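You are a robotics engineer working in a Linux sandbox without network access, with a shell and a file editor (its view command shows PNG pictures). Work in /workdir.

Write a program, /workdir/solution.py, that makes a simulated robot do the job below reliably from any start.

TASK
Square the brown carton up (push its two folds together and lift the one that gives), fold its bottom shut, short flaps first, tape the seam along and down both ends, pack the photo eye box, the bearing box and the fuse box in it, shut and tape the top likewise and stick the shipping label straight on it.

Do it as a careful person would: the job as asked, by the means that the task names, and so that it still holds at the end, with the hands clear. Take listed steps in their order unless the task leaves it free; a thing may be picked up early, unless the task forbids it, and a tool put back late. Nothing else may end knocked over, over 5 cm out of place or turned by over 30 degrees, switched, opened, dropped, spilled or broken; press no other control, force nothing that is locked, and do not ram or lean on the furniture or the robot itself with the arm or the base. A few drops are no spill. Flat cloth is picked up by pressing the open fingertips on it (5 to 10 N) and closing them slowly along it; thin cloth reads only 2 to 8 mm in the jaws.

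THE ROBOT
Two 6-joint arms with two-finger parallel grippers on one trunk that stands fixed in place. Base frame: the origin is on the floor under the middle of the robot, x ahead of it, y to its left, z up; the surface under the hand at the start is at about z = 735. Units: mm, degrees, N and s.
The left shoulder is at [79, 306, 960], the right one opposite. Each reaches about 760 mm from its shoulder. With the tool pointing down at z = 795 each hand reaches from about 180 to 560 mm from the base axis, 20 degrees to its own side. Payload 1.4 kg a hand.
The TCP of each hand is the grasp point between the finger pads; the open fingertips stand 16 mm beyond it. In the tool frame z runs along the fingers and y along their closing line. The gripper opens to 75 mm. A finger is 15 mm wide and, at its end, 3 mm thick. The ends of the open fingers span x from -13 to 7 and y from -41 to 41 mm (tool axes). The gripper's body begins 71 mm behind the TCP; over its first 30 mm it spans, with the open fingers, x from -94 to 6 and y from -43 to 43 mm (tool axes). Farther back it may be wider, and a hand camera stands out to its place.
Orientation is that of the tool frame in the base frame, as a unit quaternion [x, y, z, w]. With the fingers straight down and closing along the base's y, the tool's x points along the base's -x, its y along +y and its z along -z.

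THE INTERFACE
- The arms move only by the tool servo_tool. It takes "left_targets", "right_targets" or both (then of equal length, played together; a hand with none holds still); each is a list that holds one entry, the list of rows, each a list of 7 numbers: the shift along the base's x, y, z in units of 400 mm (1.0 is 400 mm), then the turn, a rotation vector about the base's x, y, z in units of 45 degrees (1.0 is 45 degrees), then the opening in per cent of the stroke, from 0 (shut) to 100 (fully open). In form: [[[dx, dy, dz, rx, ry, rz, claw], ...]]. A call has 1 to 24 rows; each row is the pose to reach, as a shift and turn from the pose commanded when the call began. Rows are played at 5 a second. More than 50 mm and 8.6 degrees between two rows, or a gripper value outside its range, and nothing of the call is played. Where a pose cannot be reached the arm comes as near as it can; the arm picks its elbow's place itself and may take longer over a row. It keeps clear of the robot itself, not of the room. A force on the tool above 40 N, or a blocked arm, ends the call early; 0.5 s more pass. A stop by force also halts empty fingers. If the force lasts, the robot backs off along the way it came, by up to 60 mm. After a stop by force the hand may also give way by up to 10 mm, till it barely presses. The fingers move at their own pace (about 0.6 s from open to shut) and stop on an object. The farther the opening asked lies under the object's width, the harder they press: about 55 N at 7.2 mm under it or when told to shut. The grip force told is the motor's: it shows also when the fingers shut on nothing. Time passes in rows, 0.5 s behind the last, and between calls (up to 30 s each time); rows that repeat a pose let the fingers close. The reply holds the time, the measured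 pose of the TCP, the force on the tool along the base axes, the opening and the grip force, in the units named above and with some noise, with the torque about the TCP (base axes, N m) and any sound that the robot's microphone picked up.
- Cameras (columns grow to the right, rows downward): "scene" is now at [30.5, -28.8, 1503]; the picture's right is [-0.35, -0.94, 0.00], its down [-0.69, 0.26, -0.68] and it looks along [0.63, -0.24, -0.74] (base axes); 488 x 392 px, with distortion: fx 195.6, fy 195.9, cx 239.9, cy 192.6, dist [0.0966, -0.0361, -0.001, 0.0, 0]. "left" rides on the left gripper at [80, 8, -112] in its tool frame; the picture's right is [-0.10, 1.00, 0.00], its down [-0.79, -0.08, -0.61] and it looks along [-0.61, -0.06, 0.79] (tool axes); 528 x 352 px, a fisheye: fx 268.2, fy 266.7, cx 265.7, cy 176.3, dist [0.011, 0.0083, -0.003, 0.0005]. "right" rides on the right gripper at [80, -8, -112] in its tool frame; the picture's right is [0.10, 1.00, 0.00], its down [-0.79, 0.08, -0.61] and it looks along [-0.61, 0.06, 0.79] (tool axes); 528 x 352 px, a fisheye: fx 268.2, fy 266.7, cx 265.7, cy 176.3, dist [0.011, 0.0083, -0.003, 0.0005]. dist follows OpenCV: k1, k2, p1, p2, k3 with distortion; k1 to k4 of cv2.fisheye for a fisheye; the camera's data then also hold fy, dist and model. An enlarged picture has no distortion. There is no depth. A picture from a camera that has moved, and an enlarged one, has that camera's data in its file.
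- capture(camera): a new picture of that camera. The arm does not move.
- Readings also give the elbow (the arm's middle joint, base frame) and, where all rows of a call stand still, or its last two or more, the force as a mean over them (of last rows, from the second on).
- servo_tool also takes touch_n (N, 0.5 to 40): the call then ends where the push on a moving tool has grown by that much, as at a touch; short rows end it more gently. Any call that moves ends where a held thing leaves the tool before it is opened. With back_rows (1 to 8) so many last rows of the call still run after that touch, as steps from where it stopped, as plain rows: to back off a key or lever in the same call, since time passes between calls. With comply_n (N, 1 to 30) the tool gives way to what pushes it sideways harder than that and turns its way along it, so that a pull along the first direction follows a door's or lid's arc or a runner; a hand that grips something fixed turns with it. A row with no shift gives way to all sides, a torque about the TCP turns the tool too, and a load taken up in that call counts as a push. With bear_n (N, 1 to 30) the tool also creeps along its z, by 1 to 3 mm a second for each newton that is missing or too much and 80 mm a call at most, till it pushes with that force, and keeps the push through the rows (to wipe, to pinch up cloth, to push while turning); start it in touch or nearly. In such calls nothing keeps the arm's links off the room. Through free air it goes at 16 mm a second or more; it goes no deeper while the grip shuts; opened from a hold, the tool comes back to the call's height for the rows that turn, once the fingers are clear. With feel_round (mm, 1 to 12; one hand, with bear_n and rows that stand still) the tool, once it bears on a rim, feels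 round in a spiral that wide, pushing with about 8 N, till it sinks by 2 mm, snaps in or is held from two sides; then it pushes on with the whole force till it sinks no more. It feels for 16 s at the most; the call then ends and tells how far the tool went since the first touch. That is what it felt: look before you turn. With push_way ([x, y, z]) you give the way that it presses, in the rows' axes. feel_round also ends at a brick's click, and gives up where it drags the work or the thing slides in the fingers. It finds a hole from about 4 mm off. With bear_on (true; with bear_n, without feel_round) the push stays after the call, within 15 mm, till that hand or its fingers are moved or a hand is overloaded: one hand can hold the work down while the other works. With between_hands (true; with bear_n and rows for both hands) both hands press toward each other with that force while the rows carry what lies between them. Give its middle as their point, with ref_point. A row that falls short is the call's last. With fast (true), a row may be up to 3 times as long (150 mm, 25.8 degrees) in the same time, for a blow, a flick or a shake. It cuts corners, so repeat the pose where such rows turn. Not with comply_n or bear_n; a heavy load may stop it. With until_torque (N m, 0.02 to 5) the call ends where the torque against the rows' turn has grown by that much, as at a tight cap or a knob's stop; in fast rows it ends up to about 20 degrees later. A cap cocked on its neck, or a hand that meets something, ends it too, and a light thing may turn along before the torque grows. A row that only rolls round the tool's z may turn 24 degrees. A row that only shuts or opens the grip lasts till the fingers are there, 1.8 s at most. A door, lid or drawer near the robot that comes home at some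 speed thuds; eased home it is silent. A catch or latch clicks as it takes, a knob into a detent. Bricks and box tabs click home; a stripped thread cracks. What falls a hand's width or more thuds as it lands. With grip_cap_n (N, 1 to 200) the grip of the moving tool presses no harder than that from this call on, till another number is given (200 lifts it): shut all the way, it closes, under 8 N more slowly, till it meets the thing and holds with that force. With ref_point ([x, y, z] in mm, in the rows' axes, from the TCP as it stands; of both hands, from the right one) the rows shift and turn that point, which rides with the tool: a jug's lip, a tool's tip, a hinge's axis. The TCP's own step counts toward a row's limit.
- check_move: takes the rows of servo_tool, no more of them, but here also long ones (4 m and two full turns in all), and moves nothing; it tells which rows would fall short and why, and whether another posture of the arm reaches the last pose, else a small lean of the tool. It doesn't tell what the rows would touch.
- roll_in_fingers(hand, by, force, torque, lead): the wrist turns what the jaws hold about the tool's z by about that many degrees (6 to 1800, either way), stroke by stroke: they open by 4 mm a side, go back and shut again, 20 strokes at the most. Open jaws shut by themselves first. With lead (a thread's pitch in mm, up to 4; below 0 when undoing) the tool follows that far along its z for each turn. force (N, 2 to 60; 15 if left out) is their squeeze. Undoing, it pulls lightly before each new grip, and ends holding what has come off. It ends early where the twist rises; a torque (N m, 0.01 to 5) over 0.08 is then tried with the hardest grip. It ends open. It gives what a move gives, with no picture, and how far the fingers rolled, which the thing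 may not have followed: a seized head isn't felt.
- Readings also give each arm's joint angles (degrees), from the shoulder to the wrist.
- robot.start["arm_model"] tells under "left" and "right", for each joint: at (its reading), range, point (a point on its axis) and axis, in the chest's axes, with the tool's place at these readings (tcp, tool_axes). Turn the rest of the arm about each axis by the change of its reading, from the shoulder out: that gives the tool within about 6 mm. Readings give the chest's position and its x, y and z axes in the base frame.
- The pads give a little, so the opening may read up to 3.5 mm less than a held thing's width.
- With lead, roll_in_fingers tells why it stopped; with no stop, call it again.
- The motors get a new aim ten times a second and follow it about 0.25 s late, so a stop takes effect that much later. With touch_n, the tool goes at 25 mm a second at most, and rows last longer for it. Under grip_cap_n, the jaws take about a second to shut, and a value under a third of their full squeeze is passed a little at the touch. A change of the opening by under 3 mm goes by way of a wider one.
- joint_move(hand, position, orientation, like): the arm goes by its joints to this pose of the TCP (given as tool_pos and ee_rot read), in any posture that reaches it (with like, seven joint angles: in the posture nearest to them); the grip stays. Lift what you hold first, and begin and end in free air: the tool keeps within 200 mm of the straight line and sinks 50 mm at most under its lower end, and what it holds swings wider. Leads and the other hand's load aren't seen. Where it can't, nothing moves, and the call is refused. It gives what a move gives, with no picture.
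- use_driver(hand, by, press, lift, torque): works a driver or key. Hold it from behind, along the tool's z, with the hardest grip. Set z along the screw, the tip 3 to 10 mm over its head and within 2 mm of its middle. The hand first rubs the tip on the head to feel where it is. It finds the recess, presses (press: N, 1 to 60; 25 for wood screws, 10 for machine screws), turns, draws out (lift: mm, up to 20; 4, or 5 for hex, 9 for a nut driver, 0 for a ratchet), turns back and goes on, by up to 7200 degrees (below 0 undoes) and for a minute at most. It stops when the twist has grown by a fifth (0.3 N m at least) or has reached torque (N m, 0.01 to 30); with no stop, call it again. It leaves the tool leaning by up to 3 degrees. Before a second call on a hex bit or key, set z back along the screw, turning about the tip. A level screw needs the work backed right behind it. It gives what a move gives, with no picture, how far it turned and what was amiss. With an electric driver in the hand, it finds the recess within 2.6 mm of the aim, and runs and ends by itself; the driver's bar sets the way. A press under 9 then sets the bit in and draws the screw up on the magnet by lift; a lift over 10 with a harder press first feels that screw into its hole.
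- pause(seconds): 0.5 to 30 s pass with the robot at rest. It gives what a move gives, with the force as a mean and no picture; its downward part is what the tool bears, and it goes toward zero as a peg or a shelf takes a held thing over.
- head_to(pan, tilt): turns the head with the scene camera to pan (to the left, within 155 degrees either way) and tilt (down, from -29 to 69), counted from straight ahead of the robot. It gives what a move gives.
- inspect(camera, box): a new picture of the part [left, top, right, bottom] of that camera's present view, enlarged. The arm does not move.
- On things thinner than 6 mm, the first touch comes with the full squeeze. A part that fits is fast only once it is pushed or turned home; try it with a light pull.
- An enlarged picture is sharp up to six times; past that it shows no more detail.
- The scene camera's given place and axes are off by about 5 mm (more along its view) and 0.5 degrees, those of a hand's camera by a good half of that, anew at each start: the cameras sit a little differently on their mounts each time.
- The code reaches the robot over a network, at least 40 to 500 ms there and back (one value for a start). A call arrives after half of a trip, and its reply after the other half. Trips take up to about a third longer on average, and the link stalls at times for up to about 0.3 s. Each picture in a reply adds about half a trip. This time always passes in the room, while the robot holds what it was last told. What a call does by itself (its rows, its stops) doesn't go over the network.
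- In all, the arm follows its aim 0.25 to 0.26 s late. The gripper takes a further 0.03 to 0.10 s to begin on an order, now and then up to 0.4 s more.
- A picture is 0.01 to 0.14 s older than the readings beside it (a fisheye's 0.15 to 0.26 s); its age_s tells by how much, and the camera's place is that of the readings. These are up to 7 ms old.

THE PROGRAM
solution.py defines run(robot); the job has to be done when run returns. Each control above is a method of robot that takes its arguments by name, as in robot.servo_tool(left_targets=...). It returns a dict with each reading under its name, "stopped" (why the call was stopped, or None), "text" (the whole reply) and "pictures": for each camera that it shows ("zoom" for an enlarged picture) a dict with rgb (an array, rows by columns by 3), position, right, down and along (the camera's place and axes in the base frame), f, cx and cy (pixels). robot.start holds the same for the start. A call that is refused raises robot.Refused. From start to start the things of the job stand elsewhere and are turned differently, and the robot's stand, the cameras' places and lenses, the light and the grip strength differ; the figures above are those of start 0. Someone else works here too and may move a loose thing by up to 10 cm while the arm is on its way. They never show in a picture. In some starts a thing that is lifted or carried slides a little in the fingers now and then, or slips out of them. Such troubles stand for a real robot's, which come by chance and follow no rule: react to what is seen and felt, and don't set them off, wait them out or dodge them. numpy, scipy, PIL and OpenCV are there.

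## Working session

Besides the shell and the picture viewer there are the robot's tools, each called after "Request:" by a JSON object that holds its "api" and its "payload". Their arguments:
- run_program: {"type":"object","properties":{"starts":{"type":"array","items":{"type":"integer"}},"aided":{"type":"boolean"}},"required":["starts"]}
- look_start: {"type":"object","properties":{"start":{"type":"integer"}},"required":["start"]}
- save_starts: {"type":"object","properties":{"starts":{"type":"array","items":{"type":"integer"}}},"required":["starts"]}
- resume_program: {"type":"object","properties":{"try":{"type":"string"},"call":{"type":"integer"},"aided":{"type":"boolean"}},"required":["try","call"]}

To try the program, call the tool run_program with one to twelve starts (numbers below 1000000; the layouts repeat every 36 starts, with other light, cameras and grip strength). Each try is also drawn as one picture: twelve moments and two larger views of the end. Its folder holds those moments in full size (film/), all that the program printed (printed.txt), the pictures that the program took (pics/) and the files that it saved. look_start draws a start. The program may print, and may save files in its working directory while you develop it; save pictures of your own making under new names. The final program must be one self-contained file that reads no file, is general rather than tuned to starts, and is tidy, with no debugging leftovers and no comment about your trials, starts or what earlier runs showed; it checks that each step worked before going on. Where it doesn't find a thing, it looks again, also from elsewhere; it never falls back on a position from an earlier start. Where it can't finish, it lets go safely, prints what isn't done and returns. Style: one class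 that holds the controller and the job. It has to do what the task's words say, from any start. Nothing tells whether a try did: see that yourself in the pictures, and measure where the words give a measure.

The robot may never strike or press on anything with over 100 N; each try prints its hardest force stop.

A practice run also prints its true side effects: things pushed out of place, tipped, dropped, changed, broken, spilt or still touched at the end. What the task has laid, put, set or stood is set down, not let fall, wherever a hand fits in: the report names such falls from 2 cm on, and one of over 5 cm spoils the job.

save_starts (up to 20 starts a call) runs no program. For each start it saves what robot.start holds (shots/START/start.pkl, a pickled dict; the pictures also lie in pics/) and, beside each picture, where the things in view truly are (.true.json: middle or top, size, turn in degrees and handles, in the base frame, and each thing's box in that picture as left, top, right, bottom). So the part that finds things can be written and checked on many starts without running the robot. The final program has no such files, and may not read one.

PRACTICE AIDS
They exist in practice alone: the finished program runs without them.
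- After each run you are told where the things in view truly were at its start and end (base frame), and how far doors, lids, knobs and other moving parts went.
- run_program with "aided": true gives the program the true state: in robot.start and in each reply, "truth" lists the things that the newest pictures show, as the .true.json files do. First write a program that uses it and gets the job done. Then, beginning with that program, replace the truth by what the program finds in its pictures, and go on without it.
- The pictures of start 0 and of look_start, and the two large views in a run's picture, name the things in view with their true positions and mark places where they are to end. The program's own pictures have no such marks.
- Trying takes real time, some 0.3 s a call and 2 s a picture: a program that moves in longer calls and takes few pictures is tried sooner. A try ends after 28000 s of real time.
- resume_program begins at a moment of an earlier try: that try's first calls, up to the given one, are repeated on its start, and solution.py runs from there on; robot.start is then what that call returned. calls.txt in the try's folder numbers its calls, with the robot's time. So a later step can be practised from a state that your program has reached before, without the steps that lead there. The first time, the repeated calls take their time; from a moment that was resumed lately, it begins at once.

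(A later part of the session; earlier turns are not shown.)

```bash
cd /workdir && cat src/d_ways.py
```

```text
# ---------------------------------------------------------------- room for the arms
# What is in the way is a list of blocks, each given by its eight corners.

def pairs(*balls):
    return [(x, side * y, z, radius, side * opens) for x, y, z, radius, opens in balls for side in (1, -1)]


# Balls round a hand: middle, radius and the share of the opening that they move by.
FINGER_BALLS = np.array(pairs((-3, 1, -4, 4, .5), (-12, 1, -36, 7, .5)))
HAND_BALLS = np.array(pairs((-15, 13, -74, 13, .5), (-66, 13, -76, 13, .5), (-3, 17, -72, 9, .5), (-4, 33, -99, 10, 0),
                            (-84, 33, -99, 10, 0), (-78, 20, -135, 16, 0))
                      + [(-44, 0, -135, 34, 0), (-44, 0, -182, 36, 0), (80, 0, -128, 18, 0), (35, 0, -145, 8, 0)])
HAND_BLOCKS = [block((-30, 7), (-12, 12), (-50, 0)), block((-94, 6), (-45, 45), (-220, -70)),
               block((0, 98), (-18, 18), (-150, -110))]
TRUNK_FRONT = 170.
TRUNK = [block((-85, 125), (-415, 415), (600, 895)), block((-85, TRUNK_FRONT), (-436, 436), (600, 862)),
         block((-70, 50), (-60, 60), (895, 1600)),
         block((15, 122), (255, 345), (895, 1000)), block((15, 122), (-345, -255), (895, 1000))]
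UPPER_ARM_BLOCK = block((-45, 45), (-45, 45), (0, UPPER_ARM + 40))
HULLS = {'label': [block((-34, 86), (-61, 61), (0, FEEDER_HEIGHT + 4)), block((-58, -34), (-39, 39), (0, FEEDER_HEIGHT + 4))],
         'tape gun': [block((-153, -10), (-30, -6), (0, 47)), block((-16, 165), (-63, 62), (0, 58))],
         'leaflet': [carry(LEAFLET_FACE, block((0, 295), (-215, 215), (-80, 5)))]}

# What a hand holds: its weight, its centre of gravity, the point that it presses with, and balls round it.
Load = namedtuple('Load', 'weight centre point balls')
EMPTY = Load(0., 0 * Z, 0 * Z, np.empty((0, 5)))


def load_of(grip, weight, centre, point, balls):
    """A load from a thing's own points and the hand's pose on it."""
    balls = np.array(balls, float)
    centre, point, *middles = carry(inverse(grip), np.vstack([centre, point, balls[:, :3]]))
    return Load(weight, centre, point, np.column_stack([middles, balls[:, 3], 0 * balls[:, 3]]))


def bounds(shape):
    corners = np.concatenate([corners for _, corners in shape])
    return block(*zip(corners.min(0), corners.max(0)))


def floor_balls(hull):
    """Balls that fill the ground under a block."""
    radius = min(25, *(hull[7] - hull[0])[:2] / 2)
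    xs, ys = (np.linspace(low + radius, high - radius, 1 + int((high - low) / 2 / radius))
              for low, high in zip(hull[0, :2], hull[7, :2]))
    return block(xs, ys, [radius]), radius


def hand_balls(poses, widths, balls):
    return carry(poses, balls[:, :3] + np.multiply.outer(widths, np.outer(balls[:, 4], Y)))


def gap(points, corners):
    """How far points are from a block; negative inside it."""
    edges = corners[[4, 2, 1]] - corners[0]
    axes = edges / length(edges)[:, None]
    local = axes @ points.reshape(-1, 3).T - (axes @ corners.mean(0))[:, None]
    beyond = abs(local) - length(edges)[:, None] / 2
    outside = np.sqrt((np.maximum(beyond, 0) ** 2).sum(0))
    return (outside + np.minimum(beyond.max(0), 0)).reshape(points.shape[:-1])


def dread(margin, scale):
    """The cost of a margin: 20 where none is left, and rising evenly from a little beyond that."""
    short = -margin / scale
    return 20 * np.exp(np.minimum(short, 1)) * np.maximum(short, 1)


def labour(moves):
    """The cost of the carton's moves."""
    return abs(moves) @ (1 / 70, 1 / 70, 1 / 25)


def search(cost, start, spread, count=70, rounds=5):
    """Random search round one start or several; cost takes a stack of values. Gives the best values and their cost."""
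    random = np.random.default_rng(0)
    trials = np.atleast_2d(start).astype(float)
    best, costs = trials[:0], []
    for k in range(rounds + 1):
        best, costs = np.vstack([best, trials]), np.r_[costs, cost(trials)]
        best, costs = best[np.argsort(costs)[:4]], np.sort(costs)[:4]
        trials = best[random.integers(len(best), size=count)] + random.normal(size=(count, len(spread))) * spread / 1.9 ** k
    return best[0], costs[0]


# ---------------------------------------------------------------- ways of a hand
# Each point of a way has a pose, an opening, the force to exert, and the share of the carton's move
# that is done by then. An action is a list of options, each a cost and the ways of its phases.
# Actions are given in the frame of the thing that they work on.

Way = namedtuple('Way', 'poses widths forces shares')
MIRROR = np.diag([1., -1, 1, 1])
ACROSS = turn(Z, 90)                                 # brings the hands to the carton's short walls


def way(poses, widths=0., forces=0 * Z, shares=0.):
    count = np.broadcast_shapes((1,), poses.shape[:-2], np.shape(widths), np.shape(forces)[:-1], np.shape(shares))
    return Way(np.broadcast_to(poses, count + (4, 4)), np.broadcast_to(widths, count),
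               np.broadcast_to(forces, count + (3,)), np.broadcast_to(shares, count))


def chain(ways):
    return Way(*map(np.concatenate, zip(*ways)))


def part(whole, index):
    return Way(*(field[index] for field in whole))


def split(whole, *cuts):
    return [part(whole, slice(first, last)) for first, last in zip((0, *cuts), (*cuts, None))]


def moved(frame, whole):
    return whole._replace(poses=frame @ whole.poses, forces=direct(frame, whole.forces))


def urged(whole, force):
    """A way with a force against friction added where it takes a thing along."""
    steps = np.diff(origin(whole.poses), axis=0) * (np.diff(whole.shares) > 0)[:, None]
    return whole._replace(forces=whole.forces + force * np.vstack([0 * Z, steps / (length(steps)[:, None] + 1e-9)]))


def against(hold, other):
    """A hand stays where its way ends, and holds the carton against the other hand's way."""
    return way(hold.poses[-1], hold.widths[-1], hold.forces[-1] - .8 * other.forces * (X + Y))


def sided(hand, whole):
    """A way that is given for the left side, on this hand's side."""
    return whole if hand == 'left' else moved(MIRROR, whole._replace(poses=whole.poses @ MIRROR))


def between(start, goal, shares):
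    """Frames on the table, these shares of the way from one place to another."""
    start, goal = np.asarray(start)[..., None, :], np.asarray(goal)[..., None, :]
    return on_table(*np.moveaxis(start + np.asarray(shares)[:, None] * (goal - start), -1, 0))


def columns(*rows):
    return np.array(rows, float).T


def vectors(x, y, z):
    return np.stack(np.broadcast_arrays(x, y, z), -1)


def aim(azimuth, tilt, roll=0):
    """Fingers that point down, tilted toward azimuth; without roll the camera is under them."""
    return turn(Z, azimuth) @ turn(Y, -tilt) @ DOWN @ turn(Z, roll)


def styles(*choices):
    """Each choice maps its values to their costs."""
    for style in itertools.product(*choices):
        yield sum(choice[value] for choice, value in zip(choices, style)), style


def clear_of(blocks, action, scale=3, most=40):
    """The options of an action in which the hand itself keeps clear of these blocks."""
    options = []
    for cost, phases in action:
        whole = chain(phases)
        balls = hand_balls(whole.poses, whole.widths, HAND_BALLS)
        cost += sum(dread((gap(balls, corners) - HAND_BALLS[:, 3]).min(), scale) for corners in blocks) / 4
        if cost < most:
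            options.append((cost, phases))
    return options


def touching(points, forces, shares=0.):
    """Shut fingertips, held in any way, go to these points."""
    return [(cost, [way(shift(*np.transpose(points)) @ aim(*style), 0, forces, shares)])
            for cost, style in styles(dict.fromkeys(range(0, 360, 30), 0), {20: 0, 40: 1, 50: 3}, {0: 0, 75: 1, -75: 1})
            if style[1] < 45 or style[2]]


def sliding(x, y):
    """Presses on the folded carton and takes it along."""
    rise, push, shares = columns((50, 0, 0), (5, 0, 0), (0, 2, 0), (0, 6, 0), *((0, 6, k / 6) for k in range(1, 7)),
                                 (0, 6, 1), (0, 6, 1), (3, 0, 1), (50, 0, 1))
    return touching(vectors(x, y, 9 + rise), np.outer(-push, Z), shares)


def dragging(middle):
    """Pinches a standing long flap and takes the carton along."""
    rise, width, shares = columns((60, 30, 0), (0, 30, 0), (0, 0, 0), *((0, 0, k / 10) for k in range(1, 11)),
                                  (0, 30, 1), (60, 30, 1))
    action = []
    for cost, (flap, roll, lean, x) in styles({0: 0, 180: 0}, {0: 0, 180: 0}, {15: 0, -15: 0, 0: 0, 30: 1, -30: 1, 42: 3, -42: 3},
                                              {0: 0, 55: 1, -55: 1}):
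        poses = turn(Z, flap) @ shift(x, -CARTON_WIDTH / 2 - BOARD / 2, middle + 92 + rise) @ aim(roll, lean)
        action.append((cost, split(way(poses, width, shares=shares), 2, 3, 13, 14)))
    return action


# Points of the wall that leans out while the lying carton is bent beyond square.
SWEEP = carry(shift(-CARTON_LENGTH / 2) @ turn(Y, 43), block((-40, -75, -110), np.linspace(-120, 120, 5), [0]))


def squaring(hand, pusher, corner, height=8.5):
    """One hand stays at the lower fold; the other pushes the far fold up, over to its stop and lets it spring back.

    The folded carton gives only if shut fingertips push at the very hinge, at about this height.
    Once it has risen, they open and take the fold between them.
    """
    folded = corner < 10
    if folded:
        angle, push = columns(*[(FLAT, 0)] * 5, (FLAT, 4), (FLAT, 9), (FLAT, 14), (FLAT, 19), (3, 22), (6, 22), (10, 22),
                              (15, 21), (20, 19), (26, 15), (32, 10), (38, 6), (45, 4), (60, 3), (75, 3), (90, 3.5),
                              (102, 4), (112, 4))
    else:
        angle = np.r_[[corner] * 4, np.linspace(corner, 112, 19)]
        push = np.interp(angle - corner, (0, 20), (0, 4)) / sin(np.clip(angle, 30, 90))
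    angle = np.r_[angle, 112, 112, 120, 126, 132, 137, 125, 112, 100, 88, 75, 60, 60]
    push = np.r_[push, 4.7, 4.7, [4.] * 4, [0.] * 7]
    out, up = CARTON_LENGTH / 2 + 148 * cos(angle), height - 5.6 + 148 * sin(angle)
    slope = np.r_[bearing(out + 107.5, up - 1.5)[:23], [70] * 13]
    forces, width = vectors(0, -push * cos(slope), -push * sin(slope)), 0
    if hand == pusher:
        tilt = np.interp(angle, (0, 60, 90, 150), (28, 43, 43, 15))
        width = np.interp(np.arange(36), (17, 19), (0 if folded else 16, 16))
        out[[0, 1, 2, 3, 4, -1]] += 22, 22, 22, 14, -2, 30
        up[:4] += (70, 0, 1 - height, 0) if folded else (70, 20, 20, 12)
        up[-3:] += 16, 42, 75
        forces[8:23, 2] += .5
    else:
        tilt, forces = np.interp(angle, (45, 105), (28, 50))[:25], forces[:25]
        out, up = np.r_[[130] * 3, 119, 110, [107.5] * 18, 170, 220], np.r_[70, 9, 1, [1.5] * 20, 15, 70]
        forces[3:, 2], forces[23:] = -1, 0
    forces[2, 2] = -2.5 * folded
    action = []
    for cost, (azimuth, least, roll) in styles({0: 0, 15: .5, -15: .5, 30: 2, -30: 2, 45: 5},
                                               {0: 0, 40: 2} if hand == pusher else {0: 0, 40: 1, 50: 3}, {90: 0, -90: 0}):
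        whole = way(shift(0, out, up) @ aim(azimuth - 90, np.maximum(tilt, least), roll), width, forces)
        action.append((cost, split(moved(ACROSS, sided(hand, whole)), 2, 3, 5, 9, 16, 23, 25, 29)))
    return action


def tipping(hand, frame, half, before, after, quarters=1):
    """Open fingertips squeeze the carton's middle, take it along and tip it away from the robot, by a quarter turn or none.

    half is its half width between the hands, before and after are the heights of its middle.
    """
    angles = np.linspace(0, 90, 13)
    heights = 9 + before * cos(angles) + after * sin(angles) if quarters else before + 0 * angles
    out, up, angle, push = columns((45, before + 45, 15, 0), (18, before, 0, 0), (2, before, 0, 0), (1, before, 0, 7),
                                   *((1, height, .92 * a, 7) for a, height in zip(angles, heights)),
                                   (1, after, 83, 7), (1, after, 83, 0), (30, after + 5, 70, 0), (50, after + 70, 55, 0))
    forces = vectors(0, -push, .7 * quarters * (push > 0))
    shares = np.r_[[0] * 4, angles / 90, [1] * 4]
    action = []
    for cost, (cone, first, roll) in styles({34: 0, 44: 1, 54: 4}, dict.fromkeys((30, 15, 45, 60, 0), 0), {90: 0, -90: 0}):
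        poses = shift(0, half + out, up) @ turn(Y, first + (angle if quarters else 45)) @ aim(cone - 90, 90, roll)
        action.append((cost, split(moved(frame, sided(hand, way(poses, 48, forces, shares))), 2, 4, 18)))
    return action


# The quarter turns: the frame, the half width between the hands, and the heights of the carton's middle.
STAND_UP = ACROSS, CARTON_LENGTH / 2 + BOARD, CARTON_WIDTH / 2 + BOARD, UPSIDE_DOWN
LAY_ON_END = shift(), CARTON_WIDTH / 2 + BOARD, UPSIDE_DOWN, CARTON_LENGTH / 2 + BOARD
SET_UPRIGHT = shift(), CARTON_WIDTH / 2 + BOARD, CARTON_LENGTH / 2 + BOARD, UPRIGHT


def shoving(quarters, middle):
    """The motion that only takes the standing carton along, by the walls that face the hands when it is turned so."""
    return turn(Z, 90 * quarters), (CARTON_WIDTH, CARTON_LENGTH)[quarters % 2] / 2 + BOARD, middle, middle, 0


def flap_point(half, hinge, angle, radius, off):
    """The y and z of a point outside the left flap, and the way into that flap."""
    inward = vectors(0, -cos(angle), -sin(angle))
    return (half - radius * sin(angle) + (BOARD + off) * cos(angle),
            hinge + radius * cos(angle) + (BOARD + off) * sin(angle), inward)


def creasing(hand, middle, rest=0):
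    """One finger folds a short flap in, and the other pinches it against its wall, so that it stays level.

    Before that the right hand backs the wall under its flap, for the left hand's turn.
    """
    backing = [(0, -10, 10), (0, -10, 1), (0, -10, 10)] if hand == 'right' else [(0, 56, 10)] * 3
    angle, radius, off = columns((0, 96, 35), (0, 56, 10), *backing, (0, 56, 10),
                                 *((a, 56 - a / 26, 1.5) for a in (0, 10, 20, 35, 50, 70, 90, 110, 120, 130, 140, 150, 162)),
                                 *((a, 52, 6.5) for a in (140, 125, 110, 90, 70, 50)), (50, 52, 45))
    tilt, back = np.interp(angle, (0, 90, 140), (28, 22, 16)), off > 2
    y, z, inward = flap_point(CARTON_LENGTH / 2, middle + HALF_HEIGHTS[1], angle, radius, off)
    pinch = (CARTON_LENGTH / 2 - y + 1.9 + 8 * (angle < 145)) / cos(tilt)
    width = np.minimum(75, pinch + (75 - pinch) * np.interp(angle, (110, 140), (1, 0)) + 10 * back)
    forces = inward * (np.interp(angle - rest, (0, 20, 90), (0, 4.6, 4)) * (angle < 145) * ~back)[:, None]
    finger = shift(0, y, z) @ turn(X, -tilt) @ shift(y=width / 2 + 1.5)
    action = [(cost, split(moved(ACROSS, sided(hand, way(shift(x) @ finger @ aim(0, lean, roll), width, forces))), 2, 4, 6, 19))
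              for cost, (lean, roll, x) in styles({8: 0, -5: 0, 20: 1, 32: 3}, {0: 0, 180: 0}, {-35: 0, -15: 0, 10: 0, 35: 0, 55: 1})]
    return clear_of([corners for _, corners in placed(shift(z=middle), carton_shape())[1::6]], action, most=6)


def folding(hand, middle, rest=0):
    """Shut fingertips fold a long flap down from where it rests, and later leave it.

    They push just as hard as it resists; otherwise they would slide down to its hinge.
    """
    angle, radius, off = columns((0, 85, 50), (0, 55, 10), *((a, 55, 3) for a in (0, 7, 14, 22, 30, 40, 40, 50, 60, 70, 80)),
                                 (90, 53, 2), (60, 55, 12), (30, 70, 40))
    push = np.interp(angle - min(rest, SPRUNG), (0, 20, 50, 90), (0, 8.2, 7.8, 7.2)) * (off < 5)
    y, z, inward = flap_point(CARTON_WIDTH / 2, middle + HALF_HEIGHTS[0], angle, radius, off)
    return [(cost, split(sided(hand, way(shift(0, y, z) @ aim(azimuth - 90, tilt, roll), 0, inward * push[:, None])), 2, 14))
            for cost, (azimuth, tilt, roll) in styles({0: 0, 20: .5, -20: .5, 40: 2}, {38: 0, 50: 1}, {90: 0, -90: 0})]


def holding(middle):
    """The left hand holds both long flaps down, at first on the seam and then beside it."""
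    top = middle + HALF_HEIGHTS[0] + BOARD
    y, z, push = columns((30, 70, 0), (17, 50, 0), (10, 35, 3), (4, 20, 6), (0, 8, 9), (0, 0, 15), (22, 14, 0))
    seam = [(cost, split(way(shift(-45, y, top + z) @ aim(azimuth, tilt, roll), 41, np.outer(-push, Z)), 6))
            for cost, (azimuth, tilt, roll) in styles({-48: 0, -38: .5, -28: 2, -58: 2}, {40: 0, 47: 2, 30: 2}, {0: 0})]
    x, y, z, push = columns((-40, 75, 30, 0), (0, 57, 10, 0), (0, 57, 0, 2.5), (0, 57, 0, 2.5), (0, 57, 0, 14),
                            (0, 57, 8, 0), (0, 110, 70, 0))
    side = [(cost, split(way(shift(x, y, top + z) @ aim(azimuth, tilt, roll), 0, np.outer(-push, Z)), 5))
            for cost, (azimuth, tilt, roll) in styles({-65: 0, -80: 0, -50: 2}, {48: 0, 40: 2}, {0: 0, 45: .5, -45: .5})]
    return seam, side


def gun_grip(tilt, x, side=0):
    """The hand's pose on the handle of the tape gun. If it leans to the side, the gun turns with it as the fingers shut."""
    return shift(x, -18, -2) @ turn(X, -side) @ aim(0, tilt) @ shift(z=TIP)


GUN_GRIPS = list(styles({21: 0, 27: 2, 33: 5}, {-43: 0, -60: 4}, {0: 0, 7: 2}))


def gun_load(grip):
    return load_of(grip, 4.5, (10, -3, -3), ROLLER, [(38, 8.5, 0, 56), (*ROLLER, 28), (-135, -18, 0, 20), (-80, -18, 0, 20)])


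def taping(middle, grip, low):
    """The roller goes up the far wall, along the seam and down the near wall, where the blade cuts.

    It presses on the walls and the top, and hardly at all round the edges. Each row holds the roller's x and z,
    the slope of the handle, and the forces along x and downward. The slope low keeps the blade off the near wall.
    """
    wall, top = CARTON_LENGTH / 2 + BOARD + ROLLER_RADIUS, BOARD + ROLLER_RADIUS + 2
    first, last = (-49, -46) if middle == UPRIGHT else (-58, -52)
    behind = [(wall + 24, 25, 70, 0, 0), (wall + 14, first, 76, 0, 0)]
    far_wall = [(wall, first, 76, -2, 0), *((wall - 3, z, 76, -6, 0) for z in (first, first, -28, -10, -10))]
    far_edge = [(wall, -10, 76, -1, 0), (wall, 5, 74, -1, 0), (119, 18, 72, -.5, 0), (106, top + 1, 70, -.5, 0), (96, top, 70, -.5, .7)]
    first_part = [(84, top, 70, -.8, 3), (74, top, 70, -.8, 7), (58, top, 70, -.5, 9)]
    second_part = [(20, top, 65, 0, 9), (-40, top, 55, 0, 9), (-80, top, 47, 0, 8), (-97, top, 45, 0, 7), (-97, top, 45, 0, 7),
                   (-100, top, 45, 0, 1), (-120, 19, 43, 0, 0), (-131, 4, 43, 0, 0)]
    near_edge = [(-129, -14, low, 0, .4), (-wall, -17, low, 2, .4), (-wall, -20, low, 5.5, .4), (-wall, -23, low, 5.5, .4)]
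    near_wall = [(-wall, z, low, 5.5, 1) for z in (-33, last)]
    cut = [*((-wall, last, handle, 2.5, 1) for handle in (50, 55, 60)), (-wall, last, 64, 3.5, 1), (-wall, last + 6, 70, 3.5, 1)]
    away = [(-140, last - 4, 52, 0, 0), (-150, -38, 51, 0, 0), (-150, 25, 51, 0, 0)]

    def phase(rows):
        x, z, handle, push, press = columns(*rows)
        poses = shift(x, 0, middle + HALF_HEIGHTS[0] + z) @ turn(Y, handle) @ turn(X, 90) @ shift(*-ROLLER) @ grip
        return way(poses, 0, vectors(push, 0, -press))
    return [(0, [*map(phase, (behind, far_wall, far_edge, first_part, second_part, near_edge, near_wall, cut, away))])]


def towing():
    """Pinches the end of the gun's handle and draws the gun over the table."""
    rise, width, shares = columns((45, 52, 0), (0, 52, 0), (0, 0, 0), *((0, 0, k / 10) for k in range(1, 11)), (0, 52, 1), (45, 52, 1))
    return [(cost, split(way(shift(z=GUN_REST + rise) @ gun_grip(*style), width, shares=shares), 2, 3, 13, 14))
            for cost, style in styles({20: 0, 33: 0, 47: 0}, {-95: 0, -125: 1}, {0: 0, 7: 2})]


def taking(grip, width, rise=80):
    """The phases in which a hand comes down on a thing, shuts and lifts it."""
    return split(way(shift(z=np.array([rise, rise / 2, 0, 0, 6, rise])) @ grip, (width, width, width, 0, 0, 0)), 1, 3, 4)


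def leaving(poses, width):
    """The phases in which a hand sets a thing down along these poses, opens and goes back."""
    forces = np.outer(np.arange(len(poses)) == len(poses) - 1, -1.5 * Z)
    return [way(poses, 0, forces), way(poses[-1], width), way(poses[-2::-1], width)]


def arming():
    return [(cost, taking(shift(z=GUN_REST) @ gun_grip(*style), 52, 100)) for cost, style in GUN_GRIPS]


def box_grip(box, lean, x):
    return shift(x, 0, box.high - 16) @ aim(0, lean)


def box_grips(box):
    return [(hand, box_grip(box, lean, 0)) for hand in SIDE for lean in (0, 15, 30, 44, -15, -30, -44)]


def box_load(box, grip):
    balls = [(side * (box.long - box.wide) / 2, 0, box.high / 2, box.wide / 2) for side in (1, -1)]
    return load_of(grip, box.weight, Z * box.high / 2, 0 * Z, balls)


def picking(box, grip):
    """The hand may come askew, where it does not reach otherwise: the box turns as the fingers shut."""
    action = []
    for cost, (yaw, skew, side) in styles(dict.fromkeys(range(0, 360, 90 if box.long == box.wide else 180), 0),
                                          {0: 0, 20: 4, -20: 4}, {0: 0, 10: 3, -10: 3}):
        pose = turn(Z, yaw + skew) @ shift(z=box.high / 2) @ turn(X, side) @ shift(z=-box.high / 2) @ grip
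        action.append((cost, taking(pose, min(75, box.wide + 22 + abs(skew) / 2))))
    return action


def pushing(box, direction):
    """Open fingertips push a box at the middle of a side, or reach over it and pull."""
    half = (box.wide if direction % 180 else box.long) / 2
    back, up, shares = columns((19, 85, 0), (19, 11, 0), *((6, 11, k / 6) for k in range(7)), (19, 11, 1), (19, 85, 1))
    action = []
    for cost, (side, (tilt, roll)) in styles({0: 0, 22: 1, -22: 1},
                                             {(25, 0): 0, (42, 0): 0, (5, 180): 0, (25, 180): 0, (-18, 180): 1, (-35, 180): 3}):
        x = -half - back + (box.high - 11) * min(0, sin(tilt) / cos(tilt))
        action.append((cost, [way(turn(Z, direction) @ shift(x, 0, up) @ turn(X, side) @ aim(0, tilt, roll), 22, shares=shares)]))
    return action


def putting(box, grip):
    return [(0, leaving(shift(z=np.array([70, 10, 0])) @ grip, box.wide + 16))]


def packing(box, grip):
    """Lowers a box to its berth, leaning toward the carton's middle to keep the fingers off the wall.

    It must lie out of reach of the short flaps when these are creased.
    """
    free = CARTON_LENGTH / 2 - 2 - np.sqrt(FLAP ** 2 - (2 * HALF_HEIGHTS[1] - box.high) ** 2) - box.long / 2
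    x, y = np.clip(box.berth[0], -abs(free), abs(free)), box.berth[1]
    up, inside, eased = columns((200, .3, 1), (150, .4, .6), (100, .7, .2), (55, 1, 0), (14, 1, 0), (0, 1, 0))
    action = []
    for cost, (yaw, side, (ease_x, ease_y)) in styles({0: 0, 180: 0}, {13: 0, 18: .5}, {
            (0, 0): 0, (25, 0): 1, (-25, 0): 1, (0, 22): 1, (0, -22): 1}):
        poses = (shift(x, y * inside, 2 * BOARD + box.wide / 2 * sin(side) + up) @ turn(Y, ease_x * eased)
                 @ turn(X, np.sign(y) * side * inside + ease_y * eased) @ turn(Z, yaw) @ grip)
        action.append((cost, leaving(poses, box.wide + 8)))
    walls = [carry(turn(Z, 90 * k), block((half, 400), (-400, 400), (0, UPRIGHT + HALF_HEIGHTS[0] + FLAP)))
             for k, half in enumerate((CARTON_LENGTH / 2, CARTON_WIDTH / 2) * 2)]
    return clear_of(walls[1::2], clear_of(walls[::2], action, 7, 5), 2, 9)


def label_grip(slant, roll):
    """A level pinch, about the point where it holds the label."""
    return turn(Z, slant) @ aim(0, 90, roll)


def peeling(grip):
    x, z, width = columns((-110, 60, 34), (-92, 10, 34), (-67, 0, 34), (-43, -1, 34), (-43, -1, 0), (-47, 15, 0), (-67, 45, 0),
                          (-117, 100, 0))
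    return [(0, split(way(shift(x, 0, FEEDER_HEIGHT + z) @ turn(Y, 20) @ grip, width), 1, 4, 5))]


def sticking(frame, grip):
    """Lays the label's far end down and then, when that is held, the end in the fingers."""
    x, z, width = columns((-19, 95, 0), (-21, 50, 0), (-35, 30, 0), (-42, 9, 0), (-42, 9, 10), (-73, 15, 10), (-85, 40, 10))
    return [(cost, split(way(frame @ shift(x, 0, z) @ turn(Y, pitch) @ grip, width), 1, 3, 4, 5))
            for cost, (pitch,) in styles({23: 0, 33: 1.5, 43: 4})]


def pinning(frame):
    """Holds the label's far end down, and later leaves it."""
    z, push = columns((60, 0), (15, 0), (0, 5), (0, 5), (60, 0))
    return [(cost, split(whole, 4)) for cost, (whole,) in touching(carry(frame, vectors(45, 0, z)), np.outer(-push, Z))]


def dabbing(frame):
    """Presses the label on, spot by spot; rubbing would drag the carton."""
    spots = [(45, 0), (15, 0), (-15, 0), (-45, 0)]
    x, y, z, push = columns((*spots[0], 60, 0), *((*spot, z, push) for spot in spots for z, push in ((12, 0), (0, 6), (0, 6), (12, 0))),
                            (*spots[-1], 60, 0))
    return touching(carry(frame, vectors(x, y, z)), np.outer(-push, Z))
```

```bash
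cd /workdir && cat src/f_look.py src/h_pack.py
```

```text
    # ------------------------------------------------------------ looking

    def scene_view(self, picture):
        view = view_of(picture)
        return dict(view, pose=view['pose'] @ self.scene_error)

    def hand_view(self, hand):
        """A picture of a hand's camera; the arm must have been at rest."""
        picture = self.robot.capture(camera=hand)['pictures'][hand]
        return dict(view_of(picture), pose=self.tip(hand) @ self.mounts[hand] @ nudge(self.errors[hand][9:]))

    def turn_head(self, pan):
        self.reading = self.robot.head_to(pan=pan, tilt=56.)
        self.scene = self.scene_view(self.robot.capture(camera='scene')['pictures']['scene'])

    def zoom(self, point, size):
        """An enlarged picture, size mm wide, round a point."""
        whole = np.array(self.scene['light'].shape[::-1])
        half = size / 2 * self.scene['f'] / length(point - origin(self.scene['pose'])) * whole / whole[0]
        middle = np.clip(project(self.scene, np.array(point, float)), half, whole - half)
        box = np.r_[middle - half, middle + half].astype(int).tolist()
        return self.scene_view(self.robot.inspect(camera='scene', box=box)['pictures']['zoom'])

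    def overviews(self):
        """Views of the whole table, set after set: from the head, from the head turned, and from the hands."""
        for pan in (-15., -35., 10.):
            self.turn_head(pan)
            yield [self.scene, self.zoom((480, 130, TABLE), 800), self.zoom((520, -400, TABLE), 900)]
        self.stand_back(LOOKING)
        self.reading = self.robot.pause(seconds=1.)
        views = [self.hand_view(hand) for hand in SIDE]
        self.stand_back(PARKED)
        yield views

    def close_up(self, name, place, view=None):
        """Refines a thing's place in this or an enlarged picture. Gives the picture, or None if it is not there."""
        shape = self.shape_of(name)
        middle = carry(on_table(*place), bounds(shape)).mean(0)
        view = view or self.zoom(middle, CLOSE_UP.get(name, 320))
        if name == 'leaflet':
            self.places[name] = np.array(place)
            return view
        if name == 'carton':
            opposite = (*(2 * middle[:2] - place[:2]), place[2] + 180)
            place = min((settle(view, shape, guess)[0] for guess in (place, opposite)), key=lambda guess: slot_light(view, guess))
        place, share = settle(view, shape, place)
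        if name in BOXES and name in self.homes:
            fallen = on_its_side(self.boxes[name])
            other_place, other_share = settle(view, box_shape(fallen), place)
            if other_share > max(share + .08, .45):
                self.boxes[name], place, share = fallen, other_place, other_share
        if share > .45:
            self.places[name] = np.array([*place[:2], wrap(place[2])])
            return view

    def find(self, names):
        """Searches the table for these things, and gives a close picture of each."""
        self.stand_back(PARKED)
        found = {}
        for views in self.overviews():
            if not self.places:
                self.near, self.left = table_edges(self.scene)
            for name in set(names) - set(found):
                xs = 560 if name == 'leaflet' else 150, 1000
                scans = [scan(view, MARKS[name], xs, (-850, self.left), YAWS.get(name, range(0, 180, 6))) for view in views]
                (score, place), view = max(zip(scans, views), key=lambda pair: pair[0][0])
                view = score > .4 and (self.close_up(name, place) or view.get('model') == 'fisheye' and self.close_up(name, place, view))
                if view:
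                    found[name] = view
            if len(found) == len(names):
                return found
        raise RuntimeError('not found: ' + ', '.join(set(names) - set(found)))

    def hidden(self, name):
        """Whether the carton hides a thing from the head."""
        ray = np.linspace((*self.places[name][:2], TABLE), origin(self.scene['pose']), 60)
        return name != 'carton' and gap(ray, self.blocks(['carton'])[0]).min() < 25

    def refind(self, name):
        """Looks at a thing where it was, and searches for it if it has gone."""
        if name not in self.places or not (self.close_up(name, self.places[name]) or self.hidden(name)):
            self.find([name])

    def survey(self):
        """Finds everything, and from the things' known sizes how the head camera sits on its mount."""
        views = self.find(list(MARKS))
        del views['leaflet']

        def model(values):
            return [(dict(view, pose=view['pose'] @ nudge(values[:6])), placed(on_table(*place), self.shape_of(name)))
                    for (name, view), place in zip(views.items(), values[6:].reshape(-1, 3))]
        start = np.concatenate([np.zeros(6), *(self.places[name] for name in views)])
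        values = fit(model, start, [5, 7, 9, .5, .5, .5] + [30, 30, 10] * len(views), (8, 8, 4, 2, 2))[0]
        self.scene_error = self.scene_error @ nudge(values[:6])
        self.places.update(zip(views, values[6:].reshape(-1, 3)))

    def view_points(self, hand, count=8):
        """Postures, as unlike as can be, in which a hand's camera sees much of what is on the table."""
        random, tries = np.random.default_rng(1), 3000
        carton = carry(on_table(*self.places['carton']), bounds(self.shape)).mean(0)
        others = np.mean([(*self.places[name][:2], TABLE) for name in (*BOXES, 'label')], 0)
        poses = (aim(random.uniform(-70, 70, tries) - 30 * SIDE[hand], random.uniform(-5, 45, tries))
                 @ turn(X, random.uniform(-35, 35, tries)) @ turn(Z, random.uniform(-50, 50, tries)))
        camera = (carton + (others - carton) * (.55 if hand == 'left' else .05) + random.normal(0, 20, (tries, 3))
                  - direct(poses, (-.35, 0, .94)) * random.uniform(280, 400, (tries, 1)))
        poses[:, :3, 3] = camera - direct(poses, origin(self.mounts[hand]))
        joints, frames, room = self.posture(hand, poses)
        middles, radii = self.arm_balls(frames, np.zeros(tries), np.vstack([FINGER_BALLS, HAND_BALLS]))
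        margin = np.min([(gap(middles, corners) - radii).min(-1) for corners in self.blocks(self.places)], 0)
        margin = np.minimum(margin, self.body_margin(frames, middles, radii))
        joints = joints[(room > 8) & (margin > 55) & (origin(poses)[:, 2] > TABLE + 120) & (poses[:, 2, 2] < -.55)][:150]
        chosen = joints[:1]
        while len(chosen) < count:
            chosen = np.vstack([chosen, joints[length((joints[:, None] - chosen) * (2, 1, 1, 1, 1, .7)).min(1).argmax()]])
        return chosen[np.argsort(chosen[:, 5])]

    def fit_arm(self, hand):
        """Fits the errors of an arm to where its camera was seen to be and where it touched the table."""
        joints, cameras, weights = map(np.array, zip(*self.sightings[hand]))
        usual = np.array([1, 1, 1, 5, 5, 3, 20, 20, 20, 2.5, 2.5, 4, .35, .35, .35])

        def misses(errors):
            poses = inverse(cameras) @ true_pose(hand, joints, errors) @ self.mounts[hand] @ nudge(errors[9:])
            heights = [(true_pose(hand, touch, errors)[2, 3] - TABLE - 1.2) / .3 for touch in self.touches[hand]]
            return np.concatenate([*(weight @ six_of(pose) for weight, pose in zip(weights, poses)), heights, errors / usual])
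        self.errors[hand] = least_squares(misses, self.errors[hand], loss='soft_l1', f_scale=2).x

    def calibrate(self):
        """The arms are not where they read: each camera is located from the things in several postures."""
        before = dict(self.places)
        shape = [piece for name in set(MARKS) - {'leaflet'} for piece in placed(on_table(*self.places[name]), self.shape_of(name))]
        for hand in SIDE:
            self.sightings[hand] = []
            for joints in self.view_points(hand):
                self.travel({hand: np.r_[joints, 0]})
                self.reading = self.robot.pause(seconds=.5)
                pose, share, information = locate(self.hand_view(hand), shape)
                if share > .4:
                    doubt = 4 * inverse(information + 1e-6 * np.eye(6)) + np.diag(np.repeat((.7, .15), 3) ** 2)
                    self.sightings[hand].append((self.bent_joints(hand), pose, np.linalg.cholesky(inverse(doubt)).T))
            self.stand_back(PARKED, [hand])
        for name in ('carton', 'tape gun', *BOXES):
            self.refind(name)
        if length(self.places['carton'] - before['carton']) > 4 or min(map(len, self.sightings.values())) < 5:
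            raise RuntimeError('the hands could not be located')
        for hand in SIDE:
            self.fit_arm(hand)

    def carton_looks(self):
        """Pictures of the carton, each with places to look for it: where it was, then all round, then from the side."""
        place = self.places['carton']
        middle = carry(on_table(*place), bounds(self.shape)).mean(0)
        self.stand_back()
        yield self.zoom(middle, 620), place[None]
        self.stand_back(PARKED)
        for pan in (-15., -30.):
            self.turn_head(pan)
            yield self.zoom(middle, 900), place + block(range(-120, 121, 40), range(-120, 121, 40), (-40, -20, 0, 20, 40))

    @staticmethod
    def match(view, shape, guesses, angle):
        """The place and angle near these with which shape(values) suits a picture best, and the share of its outline met."""
        values = max(([*guess, angle] for guess in guesses), key=lambda values: agreement(view, shape(values)))
        values = climb(lambda values: agreement(view, shape(values)), values, (10, 10, 6, 8))[0]
        return fit(lambda values: [(view, shape(values))], values, [10] * 4, (16, 8, 4, 2, 2))[:2]

    def measure(self, *shapes):
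        """Measures the carton, which may be askew, and tells which of these shapes it has; without any, it has kept its own."""
        shapes = shapes or [self.shape]
        for view, guesses in self.carton_looks():
            matches = [self.match(view, lambda values: placed(on_table(*values[:3]) @ shear(values[3]), shape), guesses, 0)
                       for shape in shapes]
            scores = np.array([agreement(view, placed(on_table(*values[:3]) @ shear(values[3]), shape))
                               for (values, _), shape in zip(matches, shapes)])
            best = int(np.argmax(scores / abs(scores).max() + [.15 * share for _, share in matches]))
            if matches[best][1] > .35:
                self.places['carton'], self.shape, self.sight = matches[best][0][:3], shapes[best], view
                return best
        raise RuntimeError('the carton is not as it should be')

    def measure_corner(self):
        """Measures the lying carton and the angle between its walls."""
        def shape(values):
            return placed(on_table(*values[:3]), lying_shape(values[3]))
        for view, guesses in self.carton_looks():
            values, share = max((self.match(view, shape, guesses, corner) for corner in (8, 45, 90)), key=lambda pair: pair[1])
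            if share > .35:
                self.places['carton'], self.corner = values[:3], max(values[3], FLAT)
                self.shape = lying_shape(self.corner)
                return
        raise RuntimeError('the carton is not as it should be')

    def confirm(self, hand, name):
        """Checks with the camera of the hand that has come for a thing that it still lies there. Gives the shift to make."""
        self.reading = self.robot.pause(seconds=.5)
        view, shape, known = self.hand_view(hand), self.shape_of(name), self.places[name]
        seen, share, _ = fit(lambda values: [(view, placed(on_table(*values), shape))], known, (4, 4, 3), (8, 4, 2, 2))
        if share < .25 or length(seen - known) > 14 + 3 * self.doubt:
            del self.places[name]
            raise RuntimeError(f'the {name} is no longer where it was')
        return on_table(*(seen + known) / 2) @ inverse(on_table(*known))

    def gun_slide(self, before):
        """By how many pixels the end of the gun's handle and its hub have moved between the fingers since that picture."""
        self.reading = self.robot.pause(seconds=.5)
        view = self.hand_view('right')
        x, y = project(view, origin(self.tip('right') @ shift(-27, 0, -23))).astype(int)
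        strip = before['chroma'].imag[y - 20:y + 42, x - 12:x + 12]
        scores = cv2.matchTemplate(view['chroma'].imag[y - 90:y + 72, x - 16:x + 16].astype(np.float32),
                                   strip.astype(np.float32), cv2.TM_CCOEFF_NORMED).max(1)
        return abs(scores.argmax() - 70) if scores.max() > .35 else np.inf

    def on_top(self):
        return on_table(*self.places['carton']) @ shift(z=self.middle + HALF_HEIGHTS[0] + BOARD)

    def tape_cover(self):
        """The share of the seam that looks more deeply coloured than the card beside it, in the last picture of the carton."""
        points = carry(self.on_top(), block(range(-100, 101, 5), (-52, -7, 7, 52), [0]))
        depth = sample(self.sight['chroma'].real, project(self.sight, points)).reshape(-1, 4)
        return np.mean(depth[:, 1:3].min(1) - depth[:, ::3].min(1) > .2)

    def label_on_top(self):
        """The label's place on the carton in the last picture of that, or None."""
        def shape(values):
            return placed(self.on_top() @ shift(*values[:2], -FEEDER_HEIGHT) @ turn(Z, values[2]), LABEL)
        guesses = block(range(-40, 41, 10), range(-45, 46, 10), (-15, 0, 15))
        pale = np.clip(1 - self.sight['chroma'].real / .35, 0, 1)
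        scores = [cv2.mean(pale, paint(self.sight, shape(values)))[0] for values in guesses]
        view = dict(self.sight, tints={'white': pale})
        place = fit(lambda values: [(view, shape(values))], guesses[np.argmax(scores)], (10, 10, 10), (12, 8, 4, 2, 2))[0]
        return place if max(scores) > .6 else None

    def seen_inside(self, name):
        """Looks into the carton for a box, with the hand that gets over it best."""
        above = [(cost, [way(shift(z=230) @ aim(*style))]) for cost, style in styles(dict.fromkeys(range(0, 360, 30), 0), {0: 0, 20: 1})]
        hand = min(SIDE, key=lambda hand: self.effort([(hand, above)], self.places['carton']))
        self.approach({hand: self.plan(hand, above)})
        self.reading = self.robot.pause(seconds=.5)
        view = self.hand_view(hand)
        self.stand_back()
        points = carry(on_table(*self.places['carton']), block(range(-105, 106, 5), range(-70, 71, 5), [35]))
        return (sample(tint(view, BOXES[name].colour), project(view, points)) > .5).sum() * 25 > 300

    def packing_options(self, name):
        """For each hand and grip that fit in the carton: both, the packing and the picking."""
        box, options = self.boxes[name], []
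        for lean in (0, 6, -6, 12, -12, 18, -18, 24):
            grips = [box_grip(box, lean, x) for x in (0, 8, -8, 16, -16) if abs(x) < box.long / 4]
            fits = [(min(cost for cost, _ in action), k, action) for k, action in enumerate(packing(box, grip) for grip in grips) if action]
            if fits:
                _, k, action = min(fits)
                options += [(hand, grips[k], action, picking(box, grips[k])) for hand in SIDE]
        return options

    def pick_costs(self, name, works):
        """A function of the carton's places that gives the cost of each of these works that pick a thing up."""
        place, hull, costs, middles = self.places.pop(name), bounds(self.shape), [], []
        for hand, action in works:
            rates = self.rate(hand, action, place)
            for k in np.argsort(rates)[:3]:
                whole = moved(on_table(*place), chain(action[k][1]))
                balls, radii = self.arm_balls(self.posture(hand, whole.poses)[1], whole.widths, np.vstack([FINGER_BALLS, HAND_BALLS]))
                costs.append(rates[k])
                middles.append(balls)
        self.places[name] = place

        def cost(places):
            gaps = gap(carry(inverse(on_table(*places.T))[:, None, None], np.array(middles)), hull) - radii
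            return (costs + dread(gaps.min((-1, -2)), 7)).reshape(len(places), len(works), -1).min(-1)
        return cost

    def packing_costs(self, name, options):
        """A function of the carton's places: the costs of the options, and last that of laying the box elsewhere first."""
        box = self.boxes[name]
        straight = self.pick_costs(name, [(hand, pick) for hand, _, _, pick in options])
        anyhow = self.pick_costs(name, [(hand, picking(box, grip)) for hand, grip in box_grips(box)])

        def cost(places):
            packs = np.column_stack([self.effort([(hand, action)], places, boxes=0) for hand, _, action, _ in options])
            return np.column_stack([packs + straight(places), packs.min(1) + 9 + np.minimum(anyhow(places).min(1), 25)])
        return cost

    def place_for_packing(self, first):
        """Moves the carton to where the boxes that are left, and most of all the first, are easily packed."""
        costs = {name: self.packing_costs(name, self.packing_options(name)) for name in BOXES if name in self.places}
        self.bring([], self.facing(-40)[2],
                   lambda places, _: sum(cost(places).min(1) * (1 if name == first else .6) for name, cost in costs.items()))

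    def pack(self, name):
        """Packs a box; one that no hand can take straight to the carton is first laid within reach."""
        for attempt in range(6):
            self.measure()
            if name in self.homes and self.seen_inside(name):
                return
            for other in {name} | set(BOXES) & set(self.places):
                self.refind(other)
            options = self.packing_options(name)
            costs = self.packing_costs(name, options)(self.places['carton'][None])[0]
            if costs.min() > 7 and attempt % 3 == 0:
                self.place_for_packing(name)
            elif costs.argmin() == len(options):
                hand, _, _, pick = min(options, key=lambda option: self.effort([option[::2]], self.places['carton']))
                self.shift_box(name, lambda spots: self.effort([(hand, pick)], spots))
            else:
                break
        else:
            raise RuntimeError(f'the {name} is out of reach')
        hand, grip, action, pick = options[self.choose(costs[:-1])]
        with self.reaching_for(name) as place:
            pick = self.plan(hand, pick, place)
        self.grasp(hand, name, pick, box_load(self.boxes[name], grip), self.boxes[name].wide, GENTLE)
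        self.set_down(hand, name, self.plan(hand, action, load=self.loads[hand]))

    def label_options(self):
        """The grips that peel best, each for both halves of the top: their own cost, the hand, the grip and the label's frame."""
        grips = [(cost, hand, label_grip(*style)) for hand in SIDE
                 for cost, style in styles({0: 0, 20: .5, -20: .5, 38: 1.5, -38: 1.5, 52: 4, -52: 4}, {90: 0, -90: 0})]
        peels = self.pick_costs('label', [(hand, peeling(grip)) for _, hand, grip in grips])(NOWHERE)[0]
        return [(*grips[k], shift(0, side, UPRIGHT + HALF_HEIGHTS[0] + BOARD))
                for k in np.argsort(peels + [cost for cost, _, _ in grips])[:10] for side in (30, -30)]

    def lay_label(self):
        """One hand peels the label off and lays it on; the other holds its far end till the fingers are out."""
        def holder(hand, stick):
            return [corners for joints in self.posture(hand, chain(stick[2:]).poses[[0, -1]])[0] for corners in self.arm_blocks(hand, joints)]

        def option_costs(places):
            return peels(places).T + [cost + self.effort([(hand, sticking(frame, grip))], places) for cost, hand, grip, frame in options]

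        def wishes(places, _):
            pins = {hand: self.effort([(OTHER[hand], pinning(options[0][3] @ shift(y=-30))[::4])], places) for hand in SIDE}
            return (option_costs(places) + [pins[hand] for _, hand, _, _ in options]).min(0)
        self.measure()
        if self.label_on_top() is not None:
            return
        self.refind('label')
        options = self.label_options()
        peels = self.pick_costs('label', [(hand, peeling(grip)) for _, hand, grip, _ in options])
        self.facing(0)
        self.bring([], 0, wishes, by_flap=False)
        place = self.places['carton']
        costs = option_costs(place[None])[:, 0]
        for k in np.nonzero(costs < 60)[0]:
            _, hand, grip, frame = options[k]
            blocks = holder(hand, self.plan(hand, sticking(frame, grip)))
            costs[k] += min(self.rate(OTHER[hand], pinning(frame), place, blocks=blocks).min(), 60 - costs[k])
        _, hand, grip, frame = options[self.choose(costs)]
        with self.reaching_for('label') as place:
            peel = {hand: self.plan(hand, peeling(grip), place)}
        stick = {hand: self.plan(hand, sticking(frame, grip))}
        pin = {OTHER[hand]: self.plan(OTHER[hand], pinning(frame), blocks=holder(hand, stick[hand]))}
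        self.approach(peel)
        self.phase(peel, 1, 10, 2)
        if length(self.miss(hand, peel[hand][1])) > 12:
            raise RuntimeError('the hand does not get to the label')
        self.phase(peel, 2, hold=5)
        self.phase(peel, 3, 7)
        self.approach(stick)
        self.phase(stick, 1, 6, 2)
        self.approach(pin)
        self.phase(stick, 2, 6, 2)
        self.phase(stick, 3, hold=3)
        self.phase(stick, 4, 8)
        self.phase(pin, 1)
        self.measure()
        if self.label_on_top() is None:
            raise RuntimeError('the label is not on the carton')

    def press_label(self):
        self.measure()
        place = self.label_on_top()
        if place is None:
            raise RuntimeError('the label is not on the carton')
        action = dabbing(shift(*place[:2], UPRIGHT + HALF_HEIGHTS[0] + BOARD) @ turn(Z, place[2]))
        hand = min(SIDE, key=lambda hand: self.effort([(hand, action)], self.places['carton']))
        self.approach({hand: self.plan(hand, action)}, 14)
        self.measure()
        place = self.label_on_top()
        if place is None or abs(place[2]) > 10:
            raise RuntimeError('the label does not lie straight')

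    def steps(self):
        shut = [('fold the short flaps', self.fold_short_flaps), ('fold the long flaps and tape the seam', self.tape_shut)]
        return [('find the things', self.survey), ('locate the hands', self.calibrate), ('make room', self.clear_table),
                ('square the carton up', self.square_up), ('stand it bottom up', self.stand_up), *((f'{name} of the bottom', step) for name, step in shut),
                ('lay it on end', self.lay_on_end), ('set it upright', self.set_upright),
                *((f'pack the {name}', lambda name=name: self.pack(name)) for name in BOXES),
                *((f'{name} of the top', step) for name, step in shut),
                ('put the tape gun back', self.return_gun), ('lay the label on', self.lay_label), ('press the label on', self.press_label)]

    def run(self):
        steps = self.steps()
        try:
            while steps:
                self.retry(steps[0][1], tries=4)
                del steps[0]
        except (RuntimeError, self.robot.Refused) as trouble:
            print(f'Stopped: {trouble}. Not done:', '; '.join(name for name, _ in steps))


def run(robot):
    Packer(robot).run()
```

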